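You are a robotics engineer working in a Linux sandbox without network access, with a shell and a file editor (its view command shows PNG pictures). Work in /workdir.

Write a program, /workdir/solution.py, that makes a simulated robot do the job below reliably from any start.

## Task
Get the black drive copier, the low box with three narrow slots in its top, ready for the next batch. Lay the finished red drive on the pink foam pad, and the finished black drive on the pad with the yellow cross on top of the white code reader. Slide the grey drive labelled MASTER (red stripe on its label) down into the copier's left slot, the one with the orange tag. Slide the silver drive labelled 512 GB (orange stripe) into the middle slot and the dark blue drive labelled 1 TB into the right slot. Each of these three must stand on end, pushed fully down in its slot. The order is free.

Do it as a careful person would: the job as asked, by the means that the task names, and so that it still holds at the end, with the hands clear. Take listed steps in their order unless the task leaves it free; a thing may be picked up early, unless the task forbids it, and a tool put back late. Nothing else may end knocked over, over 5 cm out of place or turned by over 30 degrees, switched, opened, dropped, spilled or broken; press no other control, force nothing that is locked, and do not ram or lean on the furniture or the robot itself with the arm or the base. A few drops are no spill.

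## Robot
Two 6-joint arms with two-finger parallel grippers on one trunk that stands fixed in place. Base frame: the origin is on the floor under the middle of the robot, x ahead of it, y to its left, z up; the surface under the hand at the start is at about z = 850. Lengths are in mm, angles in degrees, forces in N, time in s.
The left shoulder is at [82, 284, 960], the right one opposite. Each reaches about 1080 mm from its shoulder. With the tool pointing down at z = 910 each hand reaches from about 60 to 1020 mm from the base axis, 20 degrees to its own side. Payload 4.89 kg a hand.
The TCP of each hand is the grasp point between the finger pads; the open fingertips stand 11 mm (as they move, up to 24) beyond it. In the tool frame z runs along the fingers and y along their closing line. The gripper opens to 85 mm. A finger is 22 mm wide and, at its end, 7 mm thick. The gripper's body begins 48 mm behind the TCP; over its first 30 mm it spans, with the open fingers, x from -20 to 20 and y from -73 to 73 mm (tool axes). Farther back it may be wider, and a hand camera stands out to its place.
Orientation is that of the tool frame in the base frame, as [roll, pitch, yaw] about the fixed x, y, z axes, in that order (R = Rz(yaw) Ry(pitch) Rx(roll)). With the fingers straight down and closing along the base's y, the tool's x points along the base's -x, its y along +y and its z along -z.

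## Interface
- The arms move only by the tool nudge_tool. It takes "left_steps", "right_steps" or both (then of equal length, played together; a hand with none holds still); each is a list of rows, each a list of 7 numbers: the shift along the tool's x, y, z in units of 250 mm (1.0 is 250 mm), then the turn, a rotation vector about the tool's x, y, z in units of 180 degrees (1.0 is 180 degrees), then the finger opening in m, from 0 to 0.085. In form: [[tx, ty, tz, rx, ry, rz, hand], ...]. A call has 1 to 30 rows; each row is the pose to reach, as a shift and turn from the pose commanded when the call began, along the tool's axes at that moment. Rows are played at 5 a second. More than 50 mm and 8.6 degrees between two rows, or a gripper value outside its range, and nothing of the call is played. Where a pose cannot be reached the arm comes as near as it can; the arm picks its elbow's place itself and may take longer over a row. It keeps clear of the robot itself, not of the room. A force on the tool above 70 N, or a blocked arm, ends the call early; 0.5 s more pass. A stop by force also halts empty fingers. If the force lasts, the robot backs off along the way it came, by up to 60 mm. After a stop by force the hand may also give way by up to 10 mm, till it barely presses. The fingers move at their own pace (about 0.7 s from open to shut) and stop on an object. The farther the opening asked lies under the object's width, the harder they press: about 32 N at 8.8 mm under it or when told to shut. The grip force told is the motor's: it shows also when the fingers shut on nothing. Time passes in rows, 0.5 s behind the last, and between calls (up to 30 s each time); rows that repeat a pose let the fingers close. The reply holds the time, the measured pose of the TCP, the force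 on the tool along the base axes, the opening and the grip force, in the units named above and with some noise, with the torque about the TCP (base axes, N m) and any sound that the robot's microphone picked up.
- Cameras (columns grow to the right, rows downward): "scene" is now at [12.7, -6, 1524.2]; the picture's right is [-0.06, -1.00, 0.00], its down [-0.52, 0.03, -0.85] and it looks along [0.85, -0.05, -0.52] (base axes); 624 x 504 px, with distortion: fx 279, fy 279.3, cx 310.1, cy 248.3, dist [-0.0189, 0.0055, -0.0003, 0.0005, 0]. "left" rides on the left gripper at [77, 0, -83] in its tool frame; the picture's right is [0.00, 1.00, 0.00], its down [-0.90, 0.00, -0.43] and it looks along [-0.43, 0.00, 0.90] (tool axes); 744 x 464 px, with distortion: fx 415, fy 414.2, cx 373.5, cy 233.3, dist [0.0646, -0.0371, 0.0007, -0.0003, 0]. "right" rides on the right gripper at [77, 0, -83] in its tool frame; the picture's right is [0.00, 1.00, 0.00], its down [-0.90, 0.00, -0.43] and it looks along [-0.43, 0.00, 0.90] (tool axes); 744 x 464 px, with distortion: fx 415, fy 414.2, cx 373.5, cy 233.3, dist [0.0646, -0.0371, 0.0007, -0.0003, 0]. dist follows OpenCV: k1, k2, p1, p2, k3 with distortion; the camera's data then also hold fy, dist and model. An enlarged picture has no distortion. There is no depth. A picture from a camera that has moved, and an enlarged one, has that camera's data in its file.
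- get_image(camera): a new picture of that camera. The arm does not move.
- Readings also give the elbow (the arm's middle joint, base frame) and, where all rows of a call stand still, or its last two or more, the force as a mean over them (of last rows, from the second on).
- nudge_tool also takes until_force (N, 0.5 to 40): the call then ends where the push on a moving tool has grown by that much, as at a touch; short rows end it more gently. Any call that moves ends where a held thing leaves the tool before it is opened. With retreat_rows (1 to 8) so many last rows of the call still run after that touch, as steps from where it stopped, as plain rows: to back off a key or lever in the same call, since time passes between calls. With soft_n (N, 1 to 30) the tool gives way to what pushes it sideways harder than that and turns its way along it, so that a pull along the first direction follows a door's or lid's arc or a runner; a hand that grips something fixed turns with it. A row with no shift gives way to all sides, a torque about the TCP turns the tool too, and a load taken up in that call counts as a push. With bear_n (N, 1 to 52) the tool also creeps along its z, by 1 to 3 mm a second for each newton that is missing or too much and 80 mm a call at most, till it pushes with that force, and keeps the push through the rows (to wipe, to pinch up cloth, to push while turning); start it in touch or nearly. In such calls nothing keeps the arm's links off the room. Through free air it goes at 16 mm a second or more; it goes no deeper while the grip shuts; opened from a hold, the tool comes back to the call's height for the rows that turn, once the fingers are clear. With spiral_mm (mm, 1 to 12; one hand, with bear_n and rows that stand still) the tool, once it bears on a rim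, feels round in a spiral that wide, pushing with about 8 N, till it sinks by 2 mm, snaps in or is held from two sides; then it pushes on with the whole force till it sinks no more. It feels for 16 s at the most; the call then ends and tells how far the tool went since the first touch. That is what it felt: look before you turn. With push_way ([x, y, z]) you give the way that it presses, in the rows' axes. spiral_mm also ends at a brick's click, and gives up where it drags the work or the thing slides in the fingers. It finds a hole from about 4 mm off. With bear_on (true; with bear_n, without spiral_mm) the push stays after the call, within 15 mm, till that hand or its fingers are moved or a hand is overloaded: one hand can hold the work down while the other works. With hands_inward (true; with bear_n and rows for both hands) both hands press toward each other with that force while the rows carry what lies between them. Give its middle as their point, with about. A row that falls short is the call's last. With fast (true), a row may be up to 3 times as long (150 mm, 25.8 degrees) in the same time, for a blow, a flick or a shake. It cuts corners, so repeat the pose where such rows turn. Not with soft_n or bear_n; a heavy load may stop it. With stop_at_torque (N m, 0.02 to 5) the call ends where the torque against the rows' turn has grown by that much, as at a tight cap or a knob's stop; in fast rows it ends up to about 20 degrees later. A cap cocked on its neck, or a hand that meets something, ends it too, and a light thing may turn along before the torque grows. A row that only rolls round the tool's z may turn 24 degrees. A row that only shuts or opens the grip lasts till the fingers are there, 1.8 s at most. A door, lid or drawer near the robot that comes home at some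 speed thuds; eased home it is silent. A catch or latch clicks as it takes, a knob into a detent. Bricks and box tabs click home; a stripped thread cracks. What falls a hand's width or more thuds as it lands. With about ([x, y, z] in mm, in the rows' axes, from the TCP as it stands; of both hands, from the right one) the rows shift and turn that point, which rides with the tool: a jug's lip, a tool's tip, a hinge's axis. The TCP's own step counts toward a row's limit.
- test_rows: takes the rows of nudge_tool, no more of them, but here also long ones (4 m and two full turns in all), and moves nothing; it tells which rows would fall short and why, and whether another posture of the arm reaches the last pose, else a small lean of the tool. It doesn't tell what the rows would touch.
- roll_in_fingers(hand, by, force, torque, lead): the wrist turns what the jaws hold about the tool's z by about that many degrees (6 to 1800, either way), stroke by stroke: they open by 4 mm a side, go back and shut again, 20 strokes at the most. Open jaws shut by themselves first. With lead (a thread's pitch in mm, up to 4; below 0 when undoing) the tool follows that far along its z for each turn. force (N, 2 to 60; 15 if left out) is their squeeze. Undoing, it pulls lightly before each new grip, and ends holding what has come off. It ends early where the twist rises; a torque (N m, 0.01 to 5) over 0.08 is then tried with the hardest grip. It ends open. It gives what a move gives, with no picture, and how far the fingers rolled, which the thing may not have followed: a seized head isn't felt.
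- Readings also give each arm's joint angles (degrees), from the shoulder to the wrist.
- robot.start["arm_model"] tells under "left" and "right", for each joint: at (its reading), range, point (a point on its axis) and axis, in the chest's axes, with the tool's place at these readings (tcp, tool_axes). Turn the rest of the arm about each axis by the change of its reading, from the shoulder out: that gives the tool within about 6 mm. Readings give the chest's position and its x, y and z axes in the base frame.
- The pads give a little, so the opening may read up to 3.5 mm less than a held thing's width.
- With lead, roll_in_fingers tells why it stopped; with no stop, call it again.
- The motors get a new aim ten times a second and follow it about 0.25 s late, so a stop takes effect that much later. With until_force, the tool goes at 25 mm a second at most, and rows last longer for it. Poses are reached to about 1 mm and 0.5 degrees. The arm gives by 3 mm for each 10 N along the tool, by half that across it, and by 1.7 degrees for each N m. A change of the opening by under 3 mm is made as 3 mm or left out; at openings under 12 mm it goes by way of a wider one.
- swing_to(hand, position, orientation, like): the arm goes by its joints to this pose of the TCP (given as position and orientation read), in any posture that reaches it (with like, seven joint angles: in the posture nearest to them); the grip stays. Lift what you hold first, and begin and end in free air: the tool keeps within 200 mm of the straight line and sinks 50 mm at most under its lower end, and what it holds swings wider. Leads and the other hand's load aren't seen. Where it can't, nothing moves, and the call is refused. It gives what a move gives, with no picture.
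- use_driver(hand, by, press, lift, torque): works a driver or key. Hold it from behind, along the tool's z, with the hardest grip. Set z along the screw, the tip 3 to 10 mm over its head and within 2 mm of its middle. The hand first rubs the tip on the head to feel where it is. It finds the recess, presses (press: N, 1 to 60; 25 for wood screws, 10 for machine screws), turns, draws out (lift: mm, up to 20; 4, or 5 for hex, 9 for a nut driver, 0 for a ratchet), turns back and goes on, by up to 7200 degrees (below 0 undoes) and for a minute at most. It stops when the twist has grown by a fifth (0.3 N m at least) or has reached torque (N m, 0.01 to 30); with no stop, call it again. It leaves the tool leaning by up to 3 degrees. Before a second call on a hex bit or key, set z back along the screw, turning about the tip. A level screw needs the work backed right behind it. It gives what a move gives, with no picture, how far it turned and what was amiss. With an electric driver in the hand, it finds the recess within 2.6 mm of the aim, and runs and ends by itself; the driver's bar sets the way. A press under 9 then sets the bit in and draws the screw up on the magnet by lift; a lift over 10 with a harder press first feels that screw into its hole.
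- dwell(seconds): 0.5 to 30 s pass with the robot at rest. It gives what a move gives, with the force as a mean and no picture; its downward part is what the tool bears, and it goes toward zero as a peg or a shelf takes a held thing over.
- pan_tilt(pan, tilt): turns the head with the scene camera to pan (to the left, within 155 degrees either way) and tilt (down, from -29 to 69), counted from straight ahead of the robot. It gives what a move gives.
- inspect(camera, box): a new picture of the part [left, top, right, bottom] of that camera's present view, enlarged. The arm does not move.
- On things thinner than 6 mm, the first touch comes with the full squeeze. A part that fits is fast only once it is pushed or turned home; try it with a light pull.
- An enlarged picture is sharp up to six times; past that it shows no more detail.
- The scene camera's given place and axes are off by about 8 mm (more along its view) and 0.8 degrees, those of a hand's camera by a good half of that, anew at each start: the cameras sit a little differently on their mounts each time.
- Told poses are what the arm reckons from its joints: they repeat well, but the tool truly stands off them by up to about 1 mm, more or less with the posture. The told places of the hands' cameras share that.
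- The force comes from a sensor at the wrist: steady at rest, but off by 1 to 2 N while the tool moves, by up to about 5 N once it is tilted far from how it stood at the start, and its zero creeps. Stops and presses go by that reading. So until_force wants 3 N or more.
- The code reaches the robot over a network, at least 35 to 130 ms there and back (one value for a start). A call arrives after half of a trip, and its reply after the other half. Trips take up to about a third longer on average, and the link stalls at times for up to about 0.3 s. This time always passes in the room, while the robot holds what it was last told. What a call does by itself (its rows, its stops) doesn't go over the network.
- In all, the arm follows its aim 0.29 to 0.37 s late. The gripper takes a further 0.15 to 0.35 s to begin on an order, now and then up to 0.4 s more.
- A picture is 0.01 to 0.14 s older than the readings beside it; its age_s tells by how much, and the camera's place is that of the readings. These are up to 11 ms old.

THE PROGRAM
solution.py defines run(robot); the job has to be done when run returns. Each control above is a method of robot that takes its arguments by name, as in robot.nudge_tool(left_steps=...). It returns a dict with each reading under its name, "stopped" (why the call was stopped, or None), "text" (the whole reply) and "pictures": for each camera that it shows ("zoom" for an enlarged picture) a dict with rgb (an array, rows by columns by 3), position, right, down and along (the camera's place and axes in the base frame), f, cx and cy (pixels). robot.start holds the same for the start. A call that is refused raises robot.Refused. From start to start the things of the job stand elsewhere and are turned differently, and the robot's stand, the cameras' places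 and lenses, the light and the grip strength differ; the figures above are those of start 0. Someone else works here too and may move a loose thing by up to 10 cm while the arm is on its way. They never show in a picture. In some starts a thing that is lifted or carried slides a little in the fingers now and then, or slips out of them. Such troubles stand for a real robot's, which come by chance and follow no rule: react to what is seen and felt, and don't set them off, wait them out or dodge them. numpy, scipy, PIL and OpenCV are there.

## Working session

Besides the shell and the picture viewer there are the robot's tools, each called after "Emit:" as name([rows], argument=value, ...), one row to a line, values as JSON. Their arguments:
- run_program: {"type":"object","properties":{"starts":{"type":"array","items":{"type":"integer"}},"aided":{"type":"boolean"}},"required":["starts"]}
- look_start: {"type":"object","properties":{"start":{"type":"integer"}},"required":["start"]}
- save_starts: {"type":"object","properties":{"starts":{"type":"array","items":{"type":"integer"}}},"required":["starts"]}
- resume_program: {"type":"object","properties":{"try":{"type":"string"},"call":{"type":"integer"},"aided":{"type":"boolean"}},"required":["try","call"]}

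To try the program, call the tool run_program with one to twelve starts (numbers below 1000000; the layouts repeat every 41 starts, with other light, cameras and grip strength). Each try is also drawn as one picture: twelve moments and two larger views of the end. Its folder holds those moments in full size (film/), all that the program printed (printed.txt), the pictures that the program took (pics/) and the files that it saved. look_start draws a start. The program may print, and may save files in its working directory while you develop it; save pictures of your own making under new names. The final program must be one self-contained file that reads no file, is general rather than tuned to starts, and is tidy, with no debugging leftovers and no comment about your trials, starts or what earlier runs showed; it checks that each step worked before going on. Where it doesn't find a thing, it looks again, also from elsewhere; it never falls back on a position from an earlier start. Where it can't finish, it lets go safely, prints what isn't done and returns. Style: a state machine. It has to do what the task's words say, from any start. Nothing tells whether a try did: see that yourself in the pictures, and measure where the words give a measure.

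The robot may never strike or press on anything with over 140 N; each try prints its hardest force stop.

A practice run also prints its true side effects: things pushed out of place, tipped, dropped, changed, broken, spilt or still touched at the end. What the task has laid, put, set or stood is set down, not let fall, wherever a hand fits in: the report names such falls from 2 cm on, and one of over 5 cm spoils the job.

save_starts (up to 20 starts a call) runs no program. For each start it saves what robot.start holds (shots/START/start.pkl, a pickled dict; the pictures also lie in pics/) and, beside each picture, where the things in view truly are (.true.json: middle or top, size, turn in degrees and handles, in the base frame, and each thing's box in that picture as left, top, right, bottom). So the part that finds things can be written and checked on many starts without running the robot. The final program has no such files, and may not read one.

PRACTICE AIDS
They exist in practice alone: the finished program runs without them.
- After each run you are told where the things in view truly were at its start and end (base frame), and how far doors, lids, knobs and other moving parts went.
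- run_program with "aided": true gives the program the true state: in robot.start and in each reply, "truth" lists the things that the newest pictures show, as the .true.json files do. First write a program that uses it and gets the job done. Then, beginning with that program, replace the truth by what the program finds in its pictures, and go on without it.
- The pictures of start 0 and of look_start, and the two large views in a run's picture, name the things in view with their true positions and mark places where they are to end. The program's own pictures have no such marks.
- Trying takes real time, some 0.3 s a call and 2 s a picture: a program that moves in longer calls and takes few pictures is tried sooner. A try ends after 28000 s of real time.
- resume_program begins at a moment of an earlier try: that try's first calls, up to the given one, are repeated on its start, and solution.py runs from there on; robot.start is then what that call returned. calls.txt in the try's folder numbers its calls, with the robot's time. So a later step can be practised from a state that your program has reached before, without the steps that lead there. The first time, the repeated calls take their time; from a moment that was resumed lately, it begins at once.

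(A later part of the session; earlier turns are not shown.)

```bash
cd /workdir && grep -n -A14 "STATE: press" runs/017_start21/log.txt | cut -c1-220; grep -n -A16 "STATE: examine red t 31" runs/017_start14/log.txt | cut -c1-200
```

```text
196:STATE: press silver t 156.1
197- #92 t158.7 l n8 [841.2, -18.5, 1034.7] [179.8, 14.9, 179.8] F[-1.0, 0.4, 0.4] g0.0/14.7  
198- #93 t161.2 l n12 [842.1, -18.3, 1016.1] [179.8, 15.0, 179.8] F[-0.5, 0.8, 1.9] g0.0/14.3 {'until_force': 5} stopped in row 10 (left hand): touch
199- #94 t163.9 l n11 [841.7, -18.0, 1016.1] [-179.5, 15.8, 180.0] F[-0.7, 0.7, 2.9] g0.0/14.6 {'until_force': 35} stopped in row 11 (left hand): touch
200- #95 t165.2 l n3 [841.6, -18.3, 1039.9] [179.9, 15.2, 179.9] F[-0.5, 1.2, 0.3] g0.0/14.5  
201- #96 t166.8 l n4 [809.2, -15.8, 1039.2] [-179.8, 27.9, 174.9] F[-0.6, 1.1, 0.4] g85.2/0.1  
202- #97 get_image {'camera': 'left'}
203-    label silver [834.  -18.1 939.4] yaw 28.7 tilt 90.2 like 0.87 sup 1.00 err [-0.  -0.1 -0.6] tyaw -5.0 ttilt 90
204-STATE: choose silver t 166.8
205-STATE: examine blue t 166.8
206- #98 t169.0 l n6 [678.2, 5.4, 954.3] [-179.9, 0.1, 179.8] F[0.1, 0.4, 0.3] g85.2/0.1  
207- #99 get_image {'camera': 'left'}
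208-    label blue [653.9   4.4 855. ] yaw -40.0 tilt 0.2 like 0.96 sup 1.00 err [-0.1  0.4 -0. ] tyaw -40.0 ttilt 0
209-    plan [  0.    0.   11.6  -0.   -0.  180. ] 81 copier [-330.     0.   -75.2] yaw 180.0 tilt 0.0 cpu 0.5
210-STATE: grasp blue t 169.0
--
271:STATE: press blue t 223.7
272- #135 t225.9 l n6 [820.9, -126.1, 1035.6] [179.7, 29.9, 179.8] F[-0.9, 1.2, 0.9] g0.0/16.3  
273- #136 t228.6 l n12 [820.3, -126.7, 1016.2] [-179.7, 29.9, 180.0] F[-0.7, 1.0, 1.7] g0.0/16.7 {'until_force': 5} stopped in row 11 (left hand): touch
274- #137 t231.3 l n11 [820.4, -126.7, 1016.2] [-179.5, 30.6, -179.9] F[-1.2, 0.7, 3.2] g0.0/14.1 {'until_force': 35} stopped in row 11 (left hand): touch
275- #138 t232.6 l n3 [821.7, -126.8, 1040.0] [-179.5, 30.1, -179.9] F[-1.2, 1.4, 0.5] g0.0/16.3  
276- #139 t233.8 l n2 [794.7, -123.7, 1038.9] [179.9, 29.8, 174.2] F[-1.1, 1.2, 0.4] g85.2/0.1  
277- #140 get_image {'camera': 'left'}
278-    label blue [ 823.4 -126.6  940.6] yaw -9.9 tilt 92.8 like 0.95 sup 1.00 err [ 0.4 -0.6  0.6] tyaw 175.0 ttilt 90
279-STATE: choose blue t 233.8
280-STATE: examine master t 233.8
281- #141 t236.9 l n11 [686.0, 211.6, 944.9] [179.9, -15.1, -180.0] F[0.9, 0.1, -0.4] g85.2/0.1  
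282- #142 get_image {'camera': 'left'}
283-    label master [637.4 211.8 854.2] yaw -5.3 tilt 1.1 like 0.86 sup 1.00 err [-0.6 -0.2 -0.8] tyaw -5.0 ttilt 0
284-    plan [  0.    0.   11.6  -0.   -0.  180. ] 81 copier [-330.    40.   -75.2] yaw 180.0 tilt 0.0 cpu 0.5
285-STATE: grasp master t 236.9
--
346:STATE: press master t 291.7
347- #178 t294.6 l n10 [847.7, 91.6, 1032.9] [179.8, 0.3, -179.7] F[-0.1, 0.6, 0.0] g0.0/16.4  
348- #179 t297.2 l n12 [848.1, 91.9, 1013.7] [179.9, 0.2, -179.9] F[0.6, 0.5, 1.0] g0.0/16.3 {'until_force': 5} stopped in row 10 (left hand): touch
349- #180 t299.6 l n11 [847.7, 92.1, 1013.7] [-179.8, 0.3, -179.9] F[0.0, 0.3, 3.9] g0.0/11.8 {'until_force': 35} stopped in row 9 (left hand): touch
350- #181 t301.0 l n3 [848.1, 92.2, 1037.6] [-179.8, -0.2, -179.9] F[-0.1, 0.5, -0.2] g0.0/16.0  
351- #182 t302.9 l n6 [819.8, 94.4, 1039.1] [179.8, 28.5, 174.4] F[-0.2, 0.9, 0.6] g85.2/0.2  
352- #183 get_image {'camera': 'left'}
353-    label master [845.4  92.4 939.2] yaw 36.5 tilt 90.1 like 0.94 sup 0.96 err [ 0.4  0.4 -0.8] tyaw 175.0 ttilt 90
354-STATE: choose master t 302.9
355-STATE: check master t 302.9
356- #184 t307.1 l n16 [381.1, 462.8, 1200.4] [-180.0, 0.1, 179.9] F[0.3, 0.0, -0.1] g85.2/0.1  
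357- #185 inspect {'camera': 'scene', 'box': [294, 212, 398, 296]}
358-    label red [ 632.2 -104.3  877.9] yaw -3.4 tilt 0.6 like 0.96 sup 1.00 err [ 1.2 -0.3 -2.1] tyaw -4.0 ttilt 0
359-    foam [ 629.3 -103.8  862.5] yaw -3.4 tilt 0.0 err [-0.7  0.2 -0.5] tyaw None ttilt None
360- #186 inspect {'camera': 'scene', 'box': [384, 201, 500, 295]}
62:STATE: examine red t 31.3
63- #19 t34.4 l n6 [780.6, 211.1, 1036.8] [-179.9, 14.6, 179.8] F[0.0, -0.4, 0.2] g85.2/0.1  
64- #20 get_image {'camera': 'left'}
65-    label red [782.8 211.9 934.7] yaw -83.8 tilt 0.1 like 0.94 sup 1.00 err [-0.2 -1.1 -0.3] tyaw -84.0 ttilt 0
66-    plan [ 0.   0.  11.6 -0.   0.   0. ] 81 foam [ 0.   0.  17.2] yaw 0.0 tilt 0.0 cpu 0.5
67-STATE: grasp red t 34.4
68- #21 t38.9 l n16 [783.9, 212.5, 980.9] [-179.9, -0.2, -83.8] F[-0.1, 0.3, 0.2] g81.2/0.1  
69- #22 get_image {'camera': 'left'}
70-    label red [779.2 268.5 935. ] yaw -83.5 tilt 2.6 like 0.79 sup 0.98 err [ 0.2 -3.5 -0. ] tyaw -83.0 ttilt 0
71-STATE: choose red t 38.9
72-STATE: examine red t 38.9
73- #23 t43.2 l n16 [776.5, 270.1, 1037.9] [179.7, 15.0, 179.8] F[-0.7, -0.4, 0.3] g85.2/0.0  
74- #24 get_image {'camera': 'left'}
75-    label red [778.5 270.3 934.4] yaw -83.2 tilt 0.1 like 0.93 sup 1.00 err [-0.5 -1.7 -0.6] tyaw -83.0 ttilt 0
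76-    plan [ 0.   0.  11.6 -0.   0.   0. ] 81 foam [ 0.   0.  17.2] yaw 0.0 tilt 0.0 cpu 0.5
77-STATE: grasp red t 43.2
78- #25 t47.6 l n16 [778.6, 270.1, 981.8] [-180.0, -0.2, -83.1] F[-0.8, 0.1, 0.9] g81.2/0.0  
```

Emit:
run_program(starts=[59,101,143,186,228,270,312,354,396,412,454,501], aided=true)

```text
start 59: the program ran to its end; ended at 300 s after 188 calls; force stops 0; side effects: none; picture: runs/018_start59/film.png
truly, at the start (base frame, mm): solid-state drive middle [828.0, 61.0, 935.0], turned -95.0 degrees; antistatic foam pad middle [625.0, -27.0, 863.0]; solid-state drive middle [818.0, -49.0, 935.0], turned -95.0 degrees; code reader pad top [617.0, -337.0, 912.0], turned -95.0 degrees; solid-state drive middle [591.0, 332.0, 855.0], turned -25.0 degrees; solid-state drive middle [615.0, 206.0, 855.0], turned 174.0 degrees; solid-state drive middle [654.0, 76.0, 855.0], turned -5.0 degrees; code reader scan button middle [539.0, -363.0, 886.0], slid to -0.0 (shut 0.0, open 2.0); pen middle [640.0, -134.0, 855.0], turned -9.0 degrees; solvent dispenser middle [764.0, 307.0, 894.0], turned -95.0 degrees; drive copier power switch middle [718.0, -76.0, 885.0], turned to 7.0 degrees (shut -7.0, open 7.0); cleanroom wiper middle [673.0, 460.0, 853.0], its own corners [[621.0, 516.0, 851.0], [619.0, 510.0, 851.0], [624.0, 508.0, 852.0], [631.0, 512.0, 854.0]], 30% lying open; drive copier mode dial middle [727.0, 103.0, 891.0], turned to -60.0 degrees (shut -60.0, open 60.0); drive copier stop button middle [726.0, -3.0, 896.0], slid to -0.0 (shut 0.0, open 2.0); drive copier start button middle [730.0, 38.0, 896.0], slid to -0.0 (shut 0.0, open 2.0); desiccator nitrogen valve middle [835.0, 353.0, 900.0], turned to -0.0 degrees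 (shut 0.0, open 90.0)
truly, at the end (base frame, mm): solid-state drive middle [625.0, -27.0, 880.0], turned -3.0 degrees; antistatic foam pad middle [625.0, -27.0, 863.0]; solid-state drive middle [617.0, -336.0, 917.0], turned -6.0 degrees; code reader pad top [617.0, -337.0, 912.0], turned -95.0 degrees; solid-state drive middle [837.0, 171.0, 940.0], turned -137.0 degrees; drive copier source slot top [838.0, 170.0, 890.0], turned -95.0 degrees; solid-state drive middle [828.0, 61.0, 940.0], turned -172.0 degrees; drive copier middle slot top [828.0, 61.0, 890.0], turned -95.0 degrees; solid-state drive middle [819.0, -49.0, 940.0], turned -5.0 degrees; code reader scan button middle [539.0, -363.0, 886.0], slid to -0.0 (shut 0.0, open 2.0)
truly, parts that move: code reader scan button slides from 0 (shut) to 2 (open) mm: -0 at the start, -0 to -0 on the way, -0 at the end; drive copier power switch turns from -7 (shut) to 7 (open) degrees: 7 at the start, 7 to 7 on the way, 7 at the end; drive copier mode dial turns from -60 (shut) to 60 (open) degrees: -60 at the start, -60 to -60 on the way, -60 at the end; drive copier stop button slides from 0 (shut) to 2 (open) mm: -0 at the start, -0 to -0 on the way, -0 at the end; drive copier start button slides from 0 (shut) to 2 (open) mm: -0 at the start, -0 to -0 on the way, -0 at the end; desiccator nitrogen valve turns from 0 (shut) to 90 (open) degrees: -0 at the start, -0 to -0 on the way, -0 at the end; desiccator power switch turns from -7 (shut) to 7 (open) degrees: 7 at the start, 7 to 7 on the way, 7 at the end; test bench cards drawer slides from 0 (shut) to 380 (open) mm: 0 at the start, 0 to 0 on the way, 0 at the end
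All five drives are in place.

start 101: the program ran to its end; ended at 349 s after 203 calls; force stops 0; side effects: none; picture: runs/018_start101/film.png
truly, at the start (base frame, mm): solid-state drive middle [803.0, 42.0, 935.0], turned -93.0 degrees; antistatic foam pad middle [603.0, -52.0, 863.0]; solid-state drive middle [798.0, -67.0, 935.0], turned -93.0 degrees; code reader pad top [607.0, -363.0, 912.0], turned -93.0 degrees; solid-state drive middle [610.0, 283.0, 855.0], turned -60.0 degrees; solid-state drive middle [615.0, 172.0, 855.0], turned -4.0 degrees; solid-state drive middle [578.0, 54.0, 855.0], turned -61.0 degrees; code reader scan button middle [530.0, -391.0, 886.0], slid to -0.0 (shut 0.0, open 2.0); solvent dispenser middle [731.0, 287.0, 894.0], turned -93.0 degrees; pen middle [623.0, -158.0, 855.0], turned -7.0 degrees; desiccator door middle [839.0, 464.0, 1114.0], turned to 0.0 degrees (shut 0.0, open 105.0); cleanroom wiper middle [635.0, 436.0, 853.0], its own corners [[581.0, 490.0, 851.0], [579.0, 485.0, 851.0], [583.0, 483.0, 852.0], [590.0, 486.0, 854.0]], 30% lying open; drive copier power switch middle [698.0, -98.0, 885.0], turned to 7.0 degrees (shut -7.0, open 7.0); desiccator nitrogen valve middle [800.0, 334.0, 900.0], turned to -0.0 degrees (shut 0.0, open 90.0); drive copier mode dial middle [701.0, 81.0, 891.0], turned to -60.0 degrees (shut -60.0, open 60.0); drive copier stop button middle [704.0, -25.0, 896.0], slid to -0.0 (shut 0.0, open 2.0)
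truly, at the end (base frame, mm): solid-state drive middle [602.0, -52.0, 880.0], turned -1.0 degrees; antistatic foam pad middle [603.0, -53.0, 863.0]; solid-state drive middle [604.0, -359.0, 917.0], turned -2.0 degrees; code reader pad top [607.0, -363.0, 912.0], turned -93.0 degrees; solid-state drive middle [810.0, 153.0, 940.0], turned -5.0 degrees; drive copier source slot top [809.0, 152.0, 890.0], turned -93.0 degrees; solid-state drive middle [803.0, 43.0, 940.0], turned -4.0 degrees; drive copier middle slot top [803.0, 42.0, 890.0], turned -93.0 degrees; solid-state drive middle [799.0, -67.0, 940.0], turned -3.0 degrees; code reader scan button middle [530.0, -391.0, 886.0], slid to -0.0 (shut 0.0, open 2.0); memory card middle [605.0, 554.0, 852.0], turned -83.0 degrees; cleanroom wiper middle [635.0, 436.0, 853.0], its own corners [[581.0, 490.0, 851.0], [579.0, 485.0, 851.0], [583.0, 483.0, 852.0], [590.0, 486.0, 854.0]], 30% lying open
truly, parts that move: code reader scan button slides from 0 (shut) to 2 (open) mm: -0 at the start, -0 to -0 on the way, -0 at the end; desiccator door turns from 0 (shut) to 105 (open) degrees: 0 at the start, 0 to 0 on the way, 0 at the end; drive copier power switch turns from -7 (shut) to 7 (open) degrees: 7 at the start, 7 to 7 on the way, 7 at the end; desiccator nitrogen valve turns from 0 (shut) to 90 (open) degrees: -0 at the start, -0 to -0 on the way, -0 at the end; drive copier mode dial turns from -60 (shut) to 60 (open) degrees: -60 at the start, -60 to -60 on the way, -60 at the end; drive copier stop button slides from 0 (shut) to 2 (open) mm: -0 at the start, -0 to -0 on the way, -0 at the end; drive copier start button slides from 0 (shut) to 2 (open) mm: -0 at the start, -0 to -0 on the way, -0 at the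 end; desiccator power switch turns from -7 (shut) to 7 (open) degrees: 7 at the start, 7 to 7 on the way, 7 at the end
LAY (black): the drive left the fingers
LAY (blue): the drive left the fingers
All five drives are in place.

start 143: the program ran to its end; ended at 301 s after 188 calls; force stops 0; side effects: none; picture: runs/018_start143/film.png
truly, at the start (base frame, mm): solid-state drive middle [833.0, 15.0, 935.0], turned -96.0 degrees; antistatic foam pad middle [628.0, -70.0, 863.0]; solid-state drive middle [822.0, -94.0, 935.0], turned -96.0 degrees; code reader pad top [617.0, -380.0, 912.0], turned -96.0 degrees; solid-state drive middle [641.0, 274.0, 855.0], turned -3.0 degrees; solid-state drive middle [662.0, 154.0, 855.0], turned 159.0 degrees; solid-state drive middle [582.0, 38.0, 855.0], turned -59.0 degrees; solvent dispenser middle [772.0, 262.0, 894.0], turned -96.0 degrees; desiccator door middle [889.0, 435.0, 1114.0], turned to 0.0 degrees (shut 0.0, open 105.0); cleanroom wiper middle [684.0, 417.0, 853.0], its own corners [[632.0, 473.0, 851.0], [630.0, 467.0, 851.0], [634.0, 465.0, 852.0], [642.0, 468.0, 854.0]], 30% lying open; desiccator nitrogen valve middle [844.0, 307.0, 900.0], turned to -0.0 degrees (shut 0.0, open 90.0); antistatic brush middle [808.0, 415.0, 857.0], turned -93.0 degrees; code reader scan button middle [539.0, -405.0, 886.0], slid to -0.0 (shut 0.0, open 2.0); flash drive middle [713.0, 520.0, 855.0], turned -104.0 degrees; memory card middle [659.0, 535.0, 852.0], turned -86.0 degrees; desiccator power switch middle [889.0, 405.0, 896.0], turned to 7.0 degrees (shut -7.0, open 7.0)
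truly, at the end (base frame, mm): solid-state drive middle [629.0, -69.0, 880.0], turned -4.0 degrees; antistatic foam pad middle [628.0, -70.0, 863.0]; solid-state drive middle [616.0, -378.0, 917.0], turned -6.0 degrees; code reader pad top [617.0, -380.0, 912.0], turned -96.0 degrees; solid-state drive middle [844.0, 124.0, 940.0], turned -5.0 degrees; drive copier source slot top [844.0, 124.0, 890.0], turned -96.0 degrees; solid-state drive middle [833.0, 15.0, 940.0], turned -7.0 degrees; drive copier middle slot top [833.0, 15.0, 890.0], turned -96.0 degrees; solid-state drive middle [822.0, -95.0, 940.0], turned -9.0 degrees; code reader scan button middle [539.0, -405.0, 886.0], slid to -0.0 (shut 0.0, open 2.0)
truly, parts that move: desiccator door turns from 0 (shut) to 105 (open) degrees: 0 at the start, 0 to 0 on the way, 0 at the end; desiccator nitrogen valve turns from 0 (shut) to 90 (open) degrees: -0 at the start, -0 to -0 on the way, -0 at the end; code reader scan button slides from 0 (shut) to 2 (open) mm: -0 at the start, -0 to -0 on the way, -0 at the end; desiccator power switch turns from -7 (shut) to 7 (open) degrees: 7 at the start, 7 to 7 on the way, 7 at the end; drive copier power switch turns from -7 (shut) to 7 (open) degrees: 7 at the start, 7 to 7 on the way, 7 at the end; drive copier stop button slides from 0 (shut) to 2 (open) mm: -0 at the start, -0 to -0 on the way, -0 at the end; drive copier start button slides from 0 (shut) to 2 (open) mm: -0 at the start, -0 to -0 on the way, -0 at the end; drive copier mode dial turns from -60 (shut) to 60 (open) degrees: -60 at the start, -60 to -60 on the way, -60 at the end
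All five drives are in place.

start 186: the program ran to its end; ended at 337 s after 204 calls; force stops 0; side effects: none; picture: runs/018_start186/film.png
truly, at the start (base frame, mm): solid-state drive middle [802.0, 166.0, 935.0], turned -85.0 degrees; antistatic foam pad middle [618.0, 43.0, 863.0]; solid-state drive middle [812.0, 56.0, 935.0], turned -85.0 degrees; code reader pad top [666.0, -264.0, 912.0], turned -85.0 degrees; solid-state drive middle [582.0, 391.0, 855.0], turned 69.0 degrees; solid-state drive middle [529.0, 257.0, 855.0], turned -8.0 degrees; solid-state drive middle [562.0, 145.0, 855.0], turned -94.0 degrees; pen middle [652.0, -59.0, 855.0], turned 1.0 degrees; solvent dispenser middle [695.0, 397.0, 894.0], turned -85.0 degrees; code reader scan button middle [594.0, -302.0, 886.0], slid to -0.0 (shut 0.0, open 2.0); drive copier power switch middle [718.0, 12.0, 885.0], turned to 7.0 degrees (shut -7.0, open 7.0); drive copier stop button middle [713.0, 84.0, 896.0], slid to -0.0 (shut 0.0, open 2.0); desiccator door middle [776.0, 588.0, 1114.0], turned to 0.0 degrees (shut 0.0, open 105.0); cleanroom wiper middle [579.0, 531.0, 853.0], its own corners [[518.0, 577.0, 851.0], [516.0, 571.0, 851.0], [521.0, 570.0, 852.0], [528.0, 574.0, 854.0]], 30% lying open; desiccator nitrogen valve middle [757.0, 454.0, 900.0], turned to -0.0 degrees (shut 0.0, open 90.0); drive copier mode dial middle [696.0, 189.0, 891.0], turned to -60.0 degrees (shut -60.0, open 60.0)
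truly, at the end (base frame, mm): solid-state drive middle [616.0, 43.0, 880.0], turned 6.0 degrees; antistatic foam pad middle [618.0, 43.0, 863.0]; solid-state drive middle [665.0, -262.0, 917.0], turned 5.0 degrees; code reader pad top [666.0, -264.0, 912.0], turned -85.0 degrees; solid-state drive middle [792.0, 275.0, 940.0], turned 10.0 degrees; drive copier source slot top [792.0, 275.0, 890.0], turned -85.0 degrees; solid-state drive middle [801.0, 166.0, 940.0], turned -89.0 degrees; drive copier middle slot top [802.0, 166.0, 890.0], turned -85.0 degrees; solid-state drive middle [812.0, 56.0, 940.0], turned 12.0 degrees; cleanroom wiper middle [579.0, 531.0, 853.0], its own corners [[518.0, 577.0, 851.0], [516.0, 571.0, 851.0], [521.0, 570.0, 852.0], [528.0, 574.0, 854.0]], 30% lying open; code reader scan button middle [594.0, -302.0, 886.0], slid to -0.0 (shut 0.0, open 2.0); memory card middle [532.0, 643.0, 852.0], turned -75.0 degrees; desiccator door middle [776.0, 588.0, 1114.0], turned to 0.0 degrees (shut 0.0, open 105.0); flash drive middle [588.0, 638.0, 855.0], turned -93.0 degrees; solvent dispenser middle [695.0, 397.0, 894.0], turned -85.0 degrees
truly, parts that move: code reader scan button slides from 0 (shut) to 2 (open) mm: -0 at the start, -0 to -0 on the way, -0 at the end; drive copier power switch turns from -7 (shut) to 7 (open) degrees: 7 at the start, 7 to 7 on the way, 7 at the end; drive copier stop button slides from 0 (shut) to 2 (open) mm: -0 at the start, -0 to -0 on the way, -0 at the end; desiccator door turns from 0 (shut) to 105 (open) degrees: 0 at the start, 0 to 0 on the way, 0 at the end; desiccator nitrogen valve turns from 0 (shut) to 90 (open) degrees: -0 at the start, -0 to -0 on the way, -0 at the end; drive copier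 mode dial turns from -60 (shut) to 60 (open) degrees: -60 at the start, -60 to -60 on the way, -60 at the end; drive copier start button slides from 0 (shut) to 2 (open) mm: -0 at the start, -0 to -0 on the way, -0 at the end; desiccator power switch turns from -7 (shut) to 7 (open) degrees: 7 at the start, 7 to 7 on the way, 7 at the end
LAY (red): the drive left the fingers
All five drives are in place.

start 228: the program ran to its end; ended at 382 s after 219 calls; force stops 0; side effects: none; picture: runs/018_start228/film.png
truly, at the start (base frame, mm): solid-state drive middle [834.0, 16.0, 935.0], turned -95.0 degrees; antistatic foam pad middle [632.0, -73.0, 863.0]; solid-state drive middle [826.0, -93.0, 935.0], turned -95.0 degrees; code reader pad top [627.0, -383.0, 912.0], turned -95.0 degrees; solid-state drive middle [640.0, 279.0, 855.0], turned -98.0 degrees; solid-state drive middle [590.0, 164.0, 855.0], turned -174.0 degrees; solid-state drive middle [635.0, 34.0, 855.0], turned 57.0 degrees; code reader scan button middle [549.0, -409.0, 886.0], slid to -0.0 (shut 0.0, open 2.0); pen middle [648.0, -179.0, 855.0], turned -9.0 degrees; drive copier power switch middle [725.0, -121.0, 885.0], turned to 7.0 degrees (shut -7.0, open 7.0); drive copier stop button middle [733.0, -48.0, 896.0], slid to -0.0 (shut 0.0, open 2.0); drive copier start button middle [736.0, -7.0, 896.0], slid to -0.0 (shut 0.0, open 2.0); drive copier mode dial middle [733.0, 58.0, 891.0], turned to -60.0 degrees (shut -60.0, open 60.0); solvent dispenser middle [769.0, 262.0, 894.0], turned -95.0 degrees; cleanroom wiper middle [677.0, 415.0, 853.0], its own corners [[624.0, 470.0, 851.0], [622.0, 464.0, 851.0], [626.0, 462.0, 852.0], [634.0, 466.0,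 854.0]], 30% lying open; desiccator door middle [881.0, 437.0, 1114.0], turned to 0.0 degrees (shut 0.0, open 105.0)
truly, at the end (base frame, mm): solid-state drive middle [633.0, -74.0, 880.0], turned -3.0 degrees; antistatic foam pad middle [632.0, -74.0, 863.0]; solid-state drive middle [629.0, -383.0, 917.0], turned -5.0 degrees; code reader pad top [627.0, -383.0, 912.0], turned -95.0 degrees; solid-state drive middle [843.0, 126.0, 940.0], turned 176.0 degrees; drive copier source slot top [843.0, 126.0, 890.0], turned -95.0 degrees; solid-state drive middle [834.0, 16.0, 940.0], turned -2.0 degrees; drive copier middle slot top [834.0, 16.0, 890.0], turned -95.0 degrees; solid-state drive middle [825.0, -93.0, 940.0], turned -4.0 degrees; code reader scan button middle [549.0, -409.0, 886.0], slid to -0.0 (shut 0.0, open 2.0); memory card middle [650.0, 533.0, 852.0], turned -85.0 degrees
truly, parts that move: code reader scan button slides from 0 (shut) to 2 (open) mm: -0 at the start, -0 to -0 on the way, -0 at the end; drive copier power switch turns from -7 (shut) to 7 (open) degrees: 7 at the start, 7 to 7 on the way, 7 at the end; drive copier stop button slides from 0 (shut) to 2 (open) mm: -0 at the start, -0 to -0 on the way, -0 at the end; drive copier start button slides from 0 (shut) to 2 (open) mm: -0 at the start, -0 to -0 on the way, -0 at the end; drive copier mode dial turns from -60 (shut) to 60 (open) degrees: -60 at the start, -60 to -60 on the way, -60 at the end; desiccator door turns from 0 (shut) to 105 (open) degrees: 0 at the start, 0 to 0 on the way, 0 at the end; desiccator nitrogen valve turns from 0 (shut) to 90 (open) degrees: -0 at the start, -0 to -0 on the way, -0 at the end; test bench cards drawer slides from 0 (shut) to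 380 (open) mm: 0 at the start, 0 to 0 on the way, 0 at the end
INSERT (master): the drive left the fingers
GRASP (master): the drive left the fingers
All five drives are in place.

start 270: the program ran to its end; ended at 312 s after 191 calls; force stops 0; side effects: none; picture: runs/018_start270/film.png
truly, at the start (base frame, mm): solid-state drive middle [803.0, 86.0, 935.0], turned -93.0 degrees; antistatic foam pad middle [602.0, -8.0, 863.0]; solid-state drive middle [797.0, -24.0, 935.0], turned -93.0 degrees; code reader pad top [605.0, -319.0, 912.0], turned -93.0 degrees; solid-state drive middle [574.0, 348.0, 855.0], turned 125.0 degrees; solid-state drive middle [640.0, 217.0, 855.0], turned -92.0 degrees; solid-state drive middle [615.0, 84.0, 855.0], turned 15.0 degrees; pen middle [621.0, -115.0, 855.0], turned -7.0 degrees; drive copier power switch middle [697.0, -54.0, 885.0], turned to 7.0 degrees (shut -7.0, open 7.0); code reader scan button middle [527.0, -347.0, 886.0], slid to -0.0 (shut 0.0, open 2.0); drive copier stop button middle [703.0, 18.0, 896.0], slid to -0.0 (shut 0.0, open 2.0); drive copier start button middle [705.0, 60.0, 896.0], slid to -0.0 (shut 0.0, open 2.0); solvent dispenser middle [731.0, 330.0, 894.0], turned -93.0 degrees; drive copier mode dial middle [701.0, 125.0, 891.0], turned to -60.0 degrees (shut -60.0, open 60.0); cleanroom wiper middle [636.0, 480.0, 853.0], its own corners [[582.0, 534.0, 851.0], [580.0, 529.0, 851.0], [585.0, 527.0, 852.0], [592.0, 530.0, 854.0]], 30% lying open; desiccator door middle [840.0, 507.0, 1114.0], turned to 0.0 degrees (shut 0.0, open 105.0)
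truly, at the end (base frame, mm): solid-state drive middle [603.0, -8.0, 880.0], turned -1.0 degrees; antistatic foam pad middle [602.0, -8.0, 863.0]; solid-state drive middle [605.0, -317.0, 917.0], turned -3.0 degrees; code reader pad top [605.0, -319.0, 912.0], turned -93.0 degrees; solid-state drive middle [810.0, 195.0, 940.0], turned -3.0 degrees; drive copier source slot top [809.0, 195.0, 890.0], turned -93.0 degrees; solid-state drive middle [803.0, 86.0, 940.0], turned -173.0 degrees; drive copier middle slot top [803.0, 86.0, 890.0], turned -93.0 degrees; solid-state drive middle [797.0, -24.0, 940.0], turned -4.0 degrees; code reader scan button middle [527.0, -347.0, 886.0], slid to -0.0 (shut 0.0, open 2.0); cleanroom wiper middle [636.0, 480.0, 853.0], its own corners [[582.0, 534.0, 851.0], [580.0, 529.0, 851.0], [585.0, 527.0, 852.0], [592.0, 530.0, 854.0]], 30% lying open; memory card middle [606.0, 597.0, 852.0], turned -83.0 degrees
truly, parts that move: drive copier power switch turns from -7 (shut) to 7 (open) degrees: 7 at the start, 7 to 7 on the way, 7 at the end; code reader scan button slides from 0 (shut) to 2 (open) mm: -0 at the start, -0 to -0 on the way, -0 at the end; drive copier stop button slides from 0 (shut) to 2 (open) mm: -0 at the start, -0 to -0 on the way, -0 at the end; drive copier start button slides from 0 (shut) to 2 (open) mm: -0 at the start, -0 to -0 on the way, -0 at the end; drive copier mode dial turns from -60 (shut) to 60 (open) degrees: -60 at the start, -60 to -60 on the way, -60 at the end; desiccator door turns from 0 (shut) to 105 (open) degrees: 0 at the start, 0 to 0 on the way, 0 at the end; desiccator nitrogen valve turns from 0 (shut) to 90 (open) degrees: -0 at the start, -0 to -0 on the way, -0 at the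 end; desiccator power switch turns from -7 (shut) to 7 (open) degrees: 7 at the start, 7 to 7 on the way, 7 at the end
All five drives are in place.

start 312: the program ran to its end; ended at 385 s after 230 calls; force stops 0; side effects: none; picture: runs/018_start312/film.png
truly, at the start (base frame, mm): solid-state drive middle [810.0, 1.0, 935.0], turned -94.0 degrees; antistatic foam pad middle [608.0, -89.0, 863.0]; solid-state drive middle [802.0, -108.0, 935.0], turned -94.0 degrees; code reader pad top [605.0, -400.0, 912.0], turned -94.0 degrees; solid-state drive middle [601.0, 240.0, 855.0], turned -87.0 degrees; solid-state drive middle [624.0, 135.0, 855.0], turned -5.0 degrees; solid-state drive middle [610.0, 15.0, 855.0], turned 156.0 degrees; solvent dispenser middle [742.0, 247.0, 894.0], turned -94.0 degrees; drive copier mode dial middle [708.0, 42.0, 891.0], turned to -60.0 degrees (shut -60.0, open 60.0); cleanroom wiper middle [649.0, 399.0, 853.0], its own corners [[596.0, 453.0, 851.0], [594.0, 448.0, 851.0], [599.0, 446.0, 852.0], [606.0, 449.0, 854.0]], 30% lying open; code reader scan button middle [527.0, -427.0, 886.0], slid to -0.0 (shut 0.0, open 2.0); pen middle [625.0, -196.0, 855.0], turned -8.0 degrees; desiccator nitrogen valve middle [813.0, 293.0, 900.0], turned to -0.0 degrees (shut 0.0, open 90.0); drive copier power switch middle [702.0, -137.0, 885.0], turned to 7.0 degrees (shut -7.0, open 7.0); drive copier start button middle [712.0, -23.0, 896.0], slid to -0.0 (shut 0.0, open 2.0); desiccator door middle [854.0, 422.0, 1114.0], turned to 0.0 degrees (shut 0.0, open 105.0)
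truly, at the end (base frame, mm): solid-state drive middle [607.0, -89.0, 880.0], turned -2.0 degrees; antistatic foam pad middle [608.0, -89.0, 863.0]; solid-state drive middle [606.0, -397.0, 917.0], turned -94.0 degrees; code reader pad top [605.0, -400.0, 912.0], turned -94.0 degrees; solid-state drive middle [817.0, 111.0, 940.0], turned 176.0 degrees; drive copier source slot top [818.0, 111.0, 890.0], turned -94.0 degrees; solid-state drive middle [809.0, 1.0, 940.0], turned -3.0 degrees; drive copier middle slot top [810.0, 1.0, 890.0], turned -94.0 degrees; solid-state drive middle [802.0, -108.0, 940.0], turned -4.0 degrees; code reader scan button middle [527.0, -427.0, 886.0], slid to -0.0 (shut 0.0, open 2.0); memory card middle [621.0, 516.0, 852.0], turned -84.0 degrees; cleanroom wiper middle [649.0, 399.0, 853.0], its own corners [[596.0, 453.0, 851.0], [594.0, 448.0, 851.0], [599.0, 446.0, 852.0], [606.0, 449.0, 854.0]], 30% lying open
truly, parts that move: drive copier mode dial turns from -60 (shut) to 60 (open) degrees: -60 at the start, -60 to -60 on the way, -60 at the end; code reader scan button slides from 0 (shut) to 2 (open) mm: -0 at the start, -0 to -0 on the way, -0 at the end; desiccator nitrogen valve turns from 0 (shut) to 90 (open) degrees: -0 at the start, -0 to -0 on the way, -0 at the end; drive copier power switch turns from -7 (shut) to 7 (open) degrees: 7 at the start, 7 to 7 on the way, 7 at the end; drive copier start button slides from 0 (shut) to 2 (open) mm: -0 at the start, -0 to -0 on the way, -0 at the end; desiccator door turns from 0 (shut) to 105 (open) degrees: 0 at the start, 0 to 0 on the way, 0 at the end; drive copier stop button slides from 0 (shut) to 2 (open) mm: -0 at the start, -0 to -0 on the way, -0 at the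 end; desiccator power switch turns from -7 (shut) to 7 (open) degrees: 7 at the start, 7 to 7 on the way, 7 at the end
INSERT (master): the drive left the fingers
GRASP (master): the drive left the fingers
All five drives are in place.

start 354: the program ran to its end; ended at 331 s after 201 calls; force stops 0; side effects: none; picture: runs/018_start354/film.png
truly, at the start (base frame, mm): solid-state drive middle [780.0, -26.0, 935.0], turned -97.0 degrees; antistatic foam pad middle [574.0, -106.0, 863.0]; solid-state drive middle [767.0, -135.0, 935.0], turned -97.0 degrees; code reader pad top [556.0, -416.0, 912.0], turned -97.0 degrees; solid-state drive middle [617.0, 247.0, 855.0], turned -80.0 degrees; drive copier source slot top [793.0, 84.0, 890.0], turned -97.0 degrees; solid-state drive middle [601.0, 117.0, 855.0], turned -8.0 degrees; solid-state drive middle [537.0, 19.0, 855.0], turned 94.0 degrees; drive copier mode dial middle [681.0, 20.0, 891.0], turned to -60.0 degrees (shut -60.0, open 60.0); solvent dispenser middle [724.0, 223.0, 894.0], turned -97.0 degrees; drive copier start button middle [681.0, -45.0, 896.0], slid to -0.0 (shut 0.0, open 2.0); drive copier power switch middle [665.0, -158.0, 885.0], turned to 7.0 degrees (shut -7.0, open 7.0); pen middle [586.0, -213.0, 855.0], turned -11.0 degrees; drive copier stop button middle [676.0, -86.0, 896.0], slid to -0.0 (shut 0.0, open 2.0); desiccator nitrogen valve middle [797.0, 266.0, 900.0], turned to -0.0 degrees (shut 0.0, open 90.0); cleanroom wiper middle [639.0, 379.0, 853.0], its own corners [[589.0, 436.0, 851.0], [586.0, 431.0, 851.0], [591.0, 429.0, 852.0], [598.0, 432.0, 854.0]], 30% lying open
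truly, at the end (base frame, mm): solid-state drive middle [573.0, -106.0, 880.0], turned -4.0 degrees; antistatic foam pad middle [574.0, -106.0, 863.0]; solid-state drive middle [556.0, -414.0, 917.0], turned -8.0 degrees; code reader pad top [556.0, -416.0, 912.0], turned -97.0 degrees; solid-state drive middle [793.0, 84.0, 940.0], turned 168.0 degrees; drive copier source slot top [793.0, 84.0, 890.0], turned -97.0 degrees; solid-state drive middle [779.0, -26.0, 940.0], turned -5.0 degrees; drive copier middle slot top [780.0, -26.0, 890.0], turned -97.0 degrees; solid-state drive middle [767.0, -135.0, 940.0], turned -98.0 degrees; code reader scan button middle [477.0, -439.0, 886.0], slid to -0.0 (shut 0.0, open 2.0); memory card middle [617.0, 498.0, 852.0], turned -87.0 degrees; cleanroom wiper middle [639.0, 379.0, 853.0], its own corners [[589.0, 436.0, 851.0], [586.0, 431.0, 851.0], [591.0, 429.0, 852.0], [598.0, 432.0, 854.0]], 30% lying open; flash module middle [624.0, 598.0, 851.0], turned -92.0 degrees
truly, parts that move: drive copier mode dial turns from -60 (shut) to 60 (open) degrees: -60 at the start, -60 to -60 on the way, -60 at the end; drive copier start button slides from 0 (shut) to 2 (open) mm: -0 at the start, -0 to -0 on the way, -0 at the end; drive copier power switch turns from -7 (shut) to 7 (open) degrees: 7 at the start, 7 to 7 on the way, 7 at the end; drive copier stop button slides from 0 (shut) to 2 (open) mm: -0 at the start, -0 to -0 on the way, -0 at the end; desiccator nitrogen valve turns from 0 (shut) to 90 (open) degrees: -0 at the start, -0 to -0 on the way, -0 at the end; code reader scan button slides from 0 (shut) to 2 (open) mm: -0 at the start, -0 to -0 on the way, -0 at the end; test bench cards drawer slides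 from 0 (shut) to 380 (open) mm: 0 at the start, 0 to 0 on the way, 0 at the end; ioniser fan dial turns from -30 (shut) to 30 (open) degrees: -30 at the start, -30 to -30 on the way, -30 at the end
GRASP (blue): the drive left the fingers
All five drives are in place.

start 396: the program ran to its end; ended at 596 s after 293 calls; force stops 0; side effects: none; picture: runs/018_start396/film.png
truly, at the start (base frame, mm): solid-state drive middle [802.0, 103.0, 935.0], turned -91.0 degrees; antistatic foam pad middle [605.0, 2.0, 863.0]; solid-state drive middle [800.0, -7.0, 935.0], turned -91.0 degrees; code reader pad top [619.0, -309.0, 912.0], turned -91.0 degrees; solid-state drive middle [618.0, 361.0, 855.0], turned 5.0 degrees; solid-state drive middle [609.0, 227.0, 855.0], turned -2.0 degrees; solid-state drive middle [599.0, 115.0, 855.0], turned -60.0 degrees; desiccator door middle [823.0, 526.0, 1114.0], turned to 0.0 degrees (shut 0.0, open 105.0); code reader scan button middle [542.0, -339.0, 886.0], slid to -0.0 (shut 0.0, open 2.0); pen middle [628.0, -104.0, 855.0], turned -5.0 degrees; solvent dispenser middle [721.0, 345.0, 894.0], turned -91.0 degrees; cleanroom wiper middle [621.0, 491.0, 853.0], its own corners [[565.0, 543.0, 851.0], [563.0, 538.0, 851.0], [568.0, 536.0, 852.0], [574.0, 539.0, 854.0]], 30% lying open; desiccator nitrogen valve middle [789.0, 395.0, 900.0], turned to -0.0 degrees (shut 0.0, open 90.0); drive copier power switch middle [701.0, -41.0, 885.0], turned to 7.0 degrees (shut -7.0, open 7.0); antistatic brush middle [744.0, 500.0, 857.0], turned -88.0 degrees; drive copier stop button middle [704.0, 32.0, 896.0], slid to -0.0 (shut 0.0, open 2.0)
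truly, at the end (base frame, mm): solid-state drive middle [606.0, -1.0, 880.0], turned 9.0 degrees; antistatic foam pad middle [606.0, -2.0, 863.0]; solid-state drive middle [619.0, -309.0, 917.0], turned 179.0 degrees; code reader pad top [619.0, -309.0, 912.0], turned -91.0 degrees; solid-state drive middle [804.0, 212.0, 940.0], turned -179.0 degrees; drive copier source slot top [804.0, 213.0, 890.0], turned -91.0 degrees; solid-state drive middle [801.0, 103.0, 940.0], turned 179.0 degrees; drive copier middle slot top [802.0, 103.0, 890.0], turned -91.0 degrees; solid-state drive middle [800.0, -7.0, 940.0], turned 0.0 degrees; code reader scan button middle [542.0, -339.0, 886.0], slid to -0.0 (shut 0.0, open 2.0); cleanroom wiper middle [621.0, 491.0, 853.0], its own corners [[565.0, 543.0, 851.0], [563.0, 538.0, 851.0], [568.0, 536.0, 852.0], [574.0, 539.0, 854.0]], 30% lying open; memory card middle [587.0, 607.0, 852.0], turned -81.0 degrees
truly, parts that move: desiccator door turns from 0 (shut) to 105 (open) degrees: 0 at the start, 0 to 0 on the way, 0 at the end; code reader scan button slides from 0 (shut) to 2 (open) mm: -0 at the start, -0 to -0 on the way, -0 at the end; desiccator nitrogen valve turns from 0 (shut) to 90 (open) degrees: -0 at the start, -0 to -0 on the way, -0 at the end; drive copier power switch turns from -7 (shut) to 7 (open) degrees: 7 at the start, 7 to 7 on the way, 7 at the end; drive copier stop button slides from 0 (shut) to 2 (open) mm: -0 at the start, -0 to -0 on the way, -0 at the end; drive copier start button slides from 0 (shut) to 2 (open) mm: -0 at the start, -0 to -0 on the way, -0 at the end; drive copier mode dial turns from -60 (shut) to 60 (open) degrees: -60 at the start, -60 to -60 on the way, -60 at the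 end; desiccator power switch turns from -7 (shut) to 7 (open) degrees: 7 at the start, 7 to 7 on the way, 7 at the end
LAY (red): the drive left the fingers
GRASP (red): the drive left the fingers
GRASP (red): the drive left the fingers
LAY (black): the drive left the fingers
LAY (silver): the drive left the fingers
LAY (master): the drive left the fingers
LAY (master): the drive left the fingers
All five drives are in place.

start 412: the program ran to its end; ended at 308 s after 187 calls; force stops 0; side effects: none; picture: runs/018_start412/film.png
truly, at the start (base frame, mm): solid-state drive middle [786.0, 86.0, 935.0], turned -88.0 degrees; antistatic foam pad middle [594.0, -24.0, 863.0]; solid-state drive middle [789.0, -24.0, 935.0], turned -88.0 degrees; code reader pad top [623.0, -334.0, 912.0], turned -88.0 degrees; solid-state drive middle [568.0, 338.0, 855.0], turned -110.0 degrees; solid-state drive middle [600.0, 202.0, 855.0], turned -23.0 degrees; solid-state drive middle [547.0, 89.0, 855.0], turned -174.0 degrees; desiccator door middle [788.0, 509.0, 1114.0], turned to 0.0 degrees (shut 0.0, open 105.0); solvent dispenser middle [695.0, 323.0, 894.0], turned -88.0 degrees; pen middle [622.0, -129.0, 855.0], turned -2.0 degrees; drive copier power switch middle [692.0, -62.0, 885.0], turned to 7.0 degrees (shut -7.0, open 7.0); desiccator nitrogen valve middle [760.0, 377.0, 900.0], turned to -0.0 degrees (shut 0.0, open 90.0); drive copier mode dial middle [682.0, 116.0, 891.0], turned to -60.0 degrees (shut -60.0, open 60.0); drive copier stop button middle [693.0, 11.0, 896.0], slid to -0.0 (shut 0.0, open 2.0); cleanroom wiper middle [587.0, 465.0, 853.0], its own corners [[529.0, 514.0, 851.0], [528.0, 509.0, 851.0], [532.0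, 507.0, 852.0], [539.0, 511.0, 854.0]], 30% lying open; code reader scan button middle [548.0, -368.0, 886.0], slid to -0.0 (shut 0.0, open 2.0)
truly, at the end (base frame, mm): solid-state drive middle [594.0, -24.0, 880.0], turned 4.0 degrees; antistatic foam pad middle [594.0, -24.0, 863.0]; solid-state drive middle [622.0, -330.0, 917.0], turned -89.0 degrees; code reader pad top [623.0, -334.0, 912.0], turned -88.0 degrees; solid-state drive middle [784.0, 196.0, 940.0], turned -136.0 degrees; drive copier source slot top [783.0, 196.0, 890.0], turned -88.0 degrees; solid-state drive middle [785.0, 86.0, 940.0], turned -93.0 degrees; drive copier middle slot top [786.0, 86.0, 890.0], turned -88.0 degrees; solid-state drive middle [789.0, -24.0, 940.0], turned -179.0 degrees; code reader scan button middle [548.0, -368.0, 886.0], slid to -0.0 (shut 0.0, open 2.0); memory card middle [548.0, 580.0, 852.0], turned -78.0 degrees; cleanroom wiper middle [587.0, 465.0, 853.0], its own corners [[529.0, 514.0, 851.0], [528.0, 509.0, 851.0], [532.0, 507.0, 852.0], [539.0, 511.0, 854.0]], 30% lying open; desiccator door middle [788.0, 509.0, 1114.0], turned to 0.0 degrees (shut 0.0, open 105.0); flash drive middle [603.0, 571.0, 855.0], turned -96.0 degrees; flash module middle [540.0, 679.0, 851.0], turned -83.0 degrees
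truly, parts that move: desiccator door turns from 0 (shut) to 105 (open) degrees: 0 at the start, 0 to 0 on the way, 0 at the end; drive copier power switch turns from -7 (shut) to 7 (open) degrees: 7 at the start, 7 to 7 on the way, 7 at the end; desiccator nitrogen valve turns from 0 (shut) to 90 (open) degrees: -0 at the start, -0 to -0 on the way, -0 at the end; drive copier mode dial turns from -60 (shut) to 60 (open) degrees: -60 at the start, -60 to -60 on the way, -60 at the end; drive copier stop button slides from 0 (shut) to 2 (open) mm: -0 at the start, -0 to -0 on the way, -0 at the end; code reader scan button slides from 0 (shut) to 2 (open) mm: -0 at the start, -0 to -0 on the way, -0 at the end; drive copier start button slides from 0 (shut) to 2 (open) mm: -0 at the start, -0 to -0 on the way, -0 at the end; desiccator power switch turns from -7 (shut) to 7 (open) degrees: 7 at the start, 7 to 7 on the way, 7 at the end
All five drives are in place.

start 454: the program ran to its end; ended at 333 s after 203 calls; force stops 0; side effects: none; picture: runs/018_start454/film.png
truly, at the start (base frame, mm): solid-state drive middle [826.0, 131.0, 935.0], turned -86.0 degrees; antistatic foam pad middle [639.0, 12.0, 863.0]; solid-state drive middle [834.0, 22.0, 935.0], turned -86.0 degrees; code reader pad top [682.0, -296.0, 912.0], turned -86.0 degrees; solid-state drive middle [582.0, 371.0, 855.0], turned -12.0 degrees; solid-state drive middle [622.0, 236.0, 855.0], turned 3.0 degrees; solid-state drive middle [608.0, 117.0, 855.0], turned 142.0 degrees; code reader scan button middle [609.0, -333.0, 886.0], slid to -0.0 (shut 0.0, open 2.0); pen middle [672.0, -91.0, 855.0], turned 0.0 degrees; drive copier mode dial middle [719.0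, 156.0, 891.0], turned to -60.0 degrees (shut -60.0, open 60.0); solvent dispenser middle [723.0, 364.0, 894.0], turned -86.0 degrees; drive copier power switch middle [739.0, -21.0, 885.0], turned to 7.0 degrees (shut -7.0, open 7.0); drive copier start button middle [732.0, 93.0, 896.0], slid to -0.0 (shut 0.0, open 2.0); drive copier stop button middle [735.0, 52.0, 896.0], slid to -0.0 (shut 0.0, open 2.0); cleanroom wiper middle [609.0, 501.0, 853.0], its own corners [[548.0, 547.0, 851.0], [547.0, 541.0, 851.0], [552.0, 540.0, 852.0], [558.0, 544.0, 854.0]], 30% lying open; desiccator nitrogen valve middle [786.0, 420.0, 900.0], turned to -0.0 degrees (shut 0.0, open 90.0)
truly, at the end (base frame, mm): solid-state drive middle [639.0, 12.0, 880.0], turned 7.0 degrees; antistatic foam pad middle [639.0, 12.0, 863.0]; solid-state drive middle [683.0, -294.0, 917.0], turned 4.0 degrees; code reader pad top [682.0, -296.0, 912.0], turned -86.0 degrees; solid-state drive middle [817.0, 240.0, 940.0], turned 37.0 degrees; drive copier source slot top [817.0, 241.0, 890.0], turned -86.0 degrees; solid-state drive middle [826.0, 132.0, 940.0], turned -112.0 degrees; drive copier middle slot top [826.0, 131.0, 890.0], turned -86.0 degrees; solid-state drive middle [834.0, 22.0, 940.0], turned -177.0 degrees; code reader scan button middle [609.0, -333.0, 886.0], slid to -0.0 (shut 0.0, open 2.0); cleanroom wiper middle [609.0, 501.0, 853.0], its own corners [[548.0, 547.0, 851.0], [547.0, 541.0, 851.0], [552.0, 540.0, 852.0], [558.0, 544.0, 854.0]], 30% lying open; memory card middle [564.0, 613.0, 852.0], turned -76.0 degrees; desiccator door middle [807.0, 554.0, 1114.0], turned to 0.0 degrees (shut 0.0, open 105.0); flash drive middle [619.0, 607.0, 855.0], turned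 -94.0 degrees
truly, parts that move: code reader scan button slides from 0 (shut) to 2 (open) mm: -0 at the start, -0 to -0 on the way, -0 at the end; drive copier mode dial turns from -60 (shut) to 60 (open) degrees: -60 at the start, -60 to -60 on the way, -60 at the end; drive copier power switch turns from -7 (shut) to 7 (open) degrees: 7 at the start, 7 to 7 on the way, 7 at the end; drive copier start button slides from 0 (shut) to 2 (open) mm: -0 at the start, -0 to -0 on the way, -0 at the end; drive copier stop button slides from 0 (shut) to 2 (open) mm: -0 at the start, -0 to -0 on the way, -0 at the end; desiccator nitrogen valve turns from 0 (shut) to 90 (open) degrees: -0 at the start, -0 to -0 on the way, -0 at the end; desiccator door turns from 0 (shut) to 105 (open) degrees: 0 at the start, 0 to 0 on the way, 0 at the end; desiccator power switch turns from -7 (shut) to 7 (open) degrees: 7 at the start, 7 to 7 on the way, 7 at the end
LAY (silver): the drive left the fingers
LAY (silver): the drive left the fingers
All five drives are in place.

start 501: the program ran to its end; ended at 284 s after 177 calls; force stops 0; side effects: none; picture: runs/018_start501/film.png
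truly, at the start (base frame, mm): solid-state drive middle [809.0, 132.0, 935.0], turned -85.0 degrees; antistatic foam pad middle [625.0, 10.0, 863.0]; solid-state drive middle [819.0, 23.0, 935.0], turned -85.0 degrees; code reader pad top [673.0, -297.0, 912.0], turned -85.0 degrees; solid-state drive middle [542.0, 361.0, 855.0], turned 153.0 degrees; solid-state drive middle [549.0, 240.0, 855.0], turned -167.0 degrees; solid-state drive middle [618.0, 97.0, 855.0], turned 6.0 degrees; solvent dispenser middle [703.0, 364.0, 894.0], turned -85.0 degrees; drive copier mode dial middle [703.0, 156.0, 891.0], turned to -60.0 degrees (shut -60.0, open 60.0); drive copier start button middle [717.0, 92.0, 896.0], slid to -0.0 (shut 0.0, open 2.0); desiccator nitrogen valve middle [765.0, 421.0, 900.0], turned to -0.0 degrees (shut 0.0, open 90.0); desiccator door middle [784.0, 555.0, 1114.0], turned to 0.0 degrees (shut 0.0, open 105.0); cleanroom wiper middle [587.0, 498.0, 853.0], its own corners [[525.0, 544.0, 851.0], [524.0, 538.0, 851.0], [529.0, 537.0, 852.0], [535.0, 541.0, 854.0]], 30% lying open; drive copier stop button middle [721.0, 51.0, 896.0], slid to -0.0 (shut 0.0, open 2.0); antistatic brush middle [709.0, 521.0, 857.0], turned -82.0 degrees; code reader scan button middle [600.0, -336.0, 886.0], slid to -0.0 (shut 0.0, open 2.0)
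truly, at the end (base frame, mm): solid-state drive middle [625.0, 9.0, 880.0], turned 8.0 degrees; antistatic foam pad middle [625.0, 10.0, 863.0]; solid-state drive middle [673.0, -297.0, 917.0], turned -86.0 degrees; code reader pad top [673.0, -297.0, 912.0], turned -85.0 degrees; solid-state drive middle [799.0, 242.0, 940.0], turned 6.0 degrees; drive copier source slot top [800.0, 242.0, 890.0], turned -85.0 degrees; solid-state drive middle [809.0, 132.0, 940.0], turned -158.0 degrees; drive copier middle slot top [809.0, 132.0, 890.0], turned -85.0 degrees; solid-state drive middle [819.0, 23.0, 940.0], turned 5.0 degrees; code reader scan button middle [600.0, -336.0, 886.0], slid to -0.0 (shut 0.0, open 2.0); cleanroom wiper middle [587.0, 498.0, 853.0], its own corners [[525.0, 544.0, 851.0], [524.0, 538.0, 851.0], [529.0, 537.0, 852.0], [535.0, 541.0, 854.0]], 30% lying open; memory card middle [540.0, 610.0, 852.0], turned -75.0 degrees; desiccator door middle [784.0, 555.0, 1114.0], turned to 0.0 degrees (shut 0.0, open 105.0); flash drive middle [596.0, 605.0, 855.0], turned -93.0 degrees
truly, parts that move: drive copier mode dial turns from -60 (shut) to 60 (open) degrees: -60 at the start, -60 to -60 on the way, -60 at the end; drive copier start button slides from 0 (shut) to 2 (open) mm: -0 at the start, -0 to -0 on the way, -0 at the end; desiccator nitrogen valve turns from 0 (shut) to 90 (open) degrees: -0 at the start, -0 to -0 on the way, -0 at the end; desiccator door turns from 0 (shut) to 105 (open) degrees: 0 at the start, 0 to 0 on the way, 0 at the end; drive copier stop button slides from 0 (shut) to 2 (open) mm: -0 at the start, -0 to -0 on the way, -0 at the end; code reader scan button slides from 0 (shut) to 2 (open) mm: -0 at the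 start, -0 to -0 on the way, -0 at the end; drive copier power switch turns from -7 (shut) to 7 (open) degrees: 7 at the start, 7 to 7 on the way, 7 at the end; test bench cards drawer slides from 0 (shut) to 380 (open) mm: 0 at the start, 0 to 0 on the way, 0 at the end
All five drives are in place.
```

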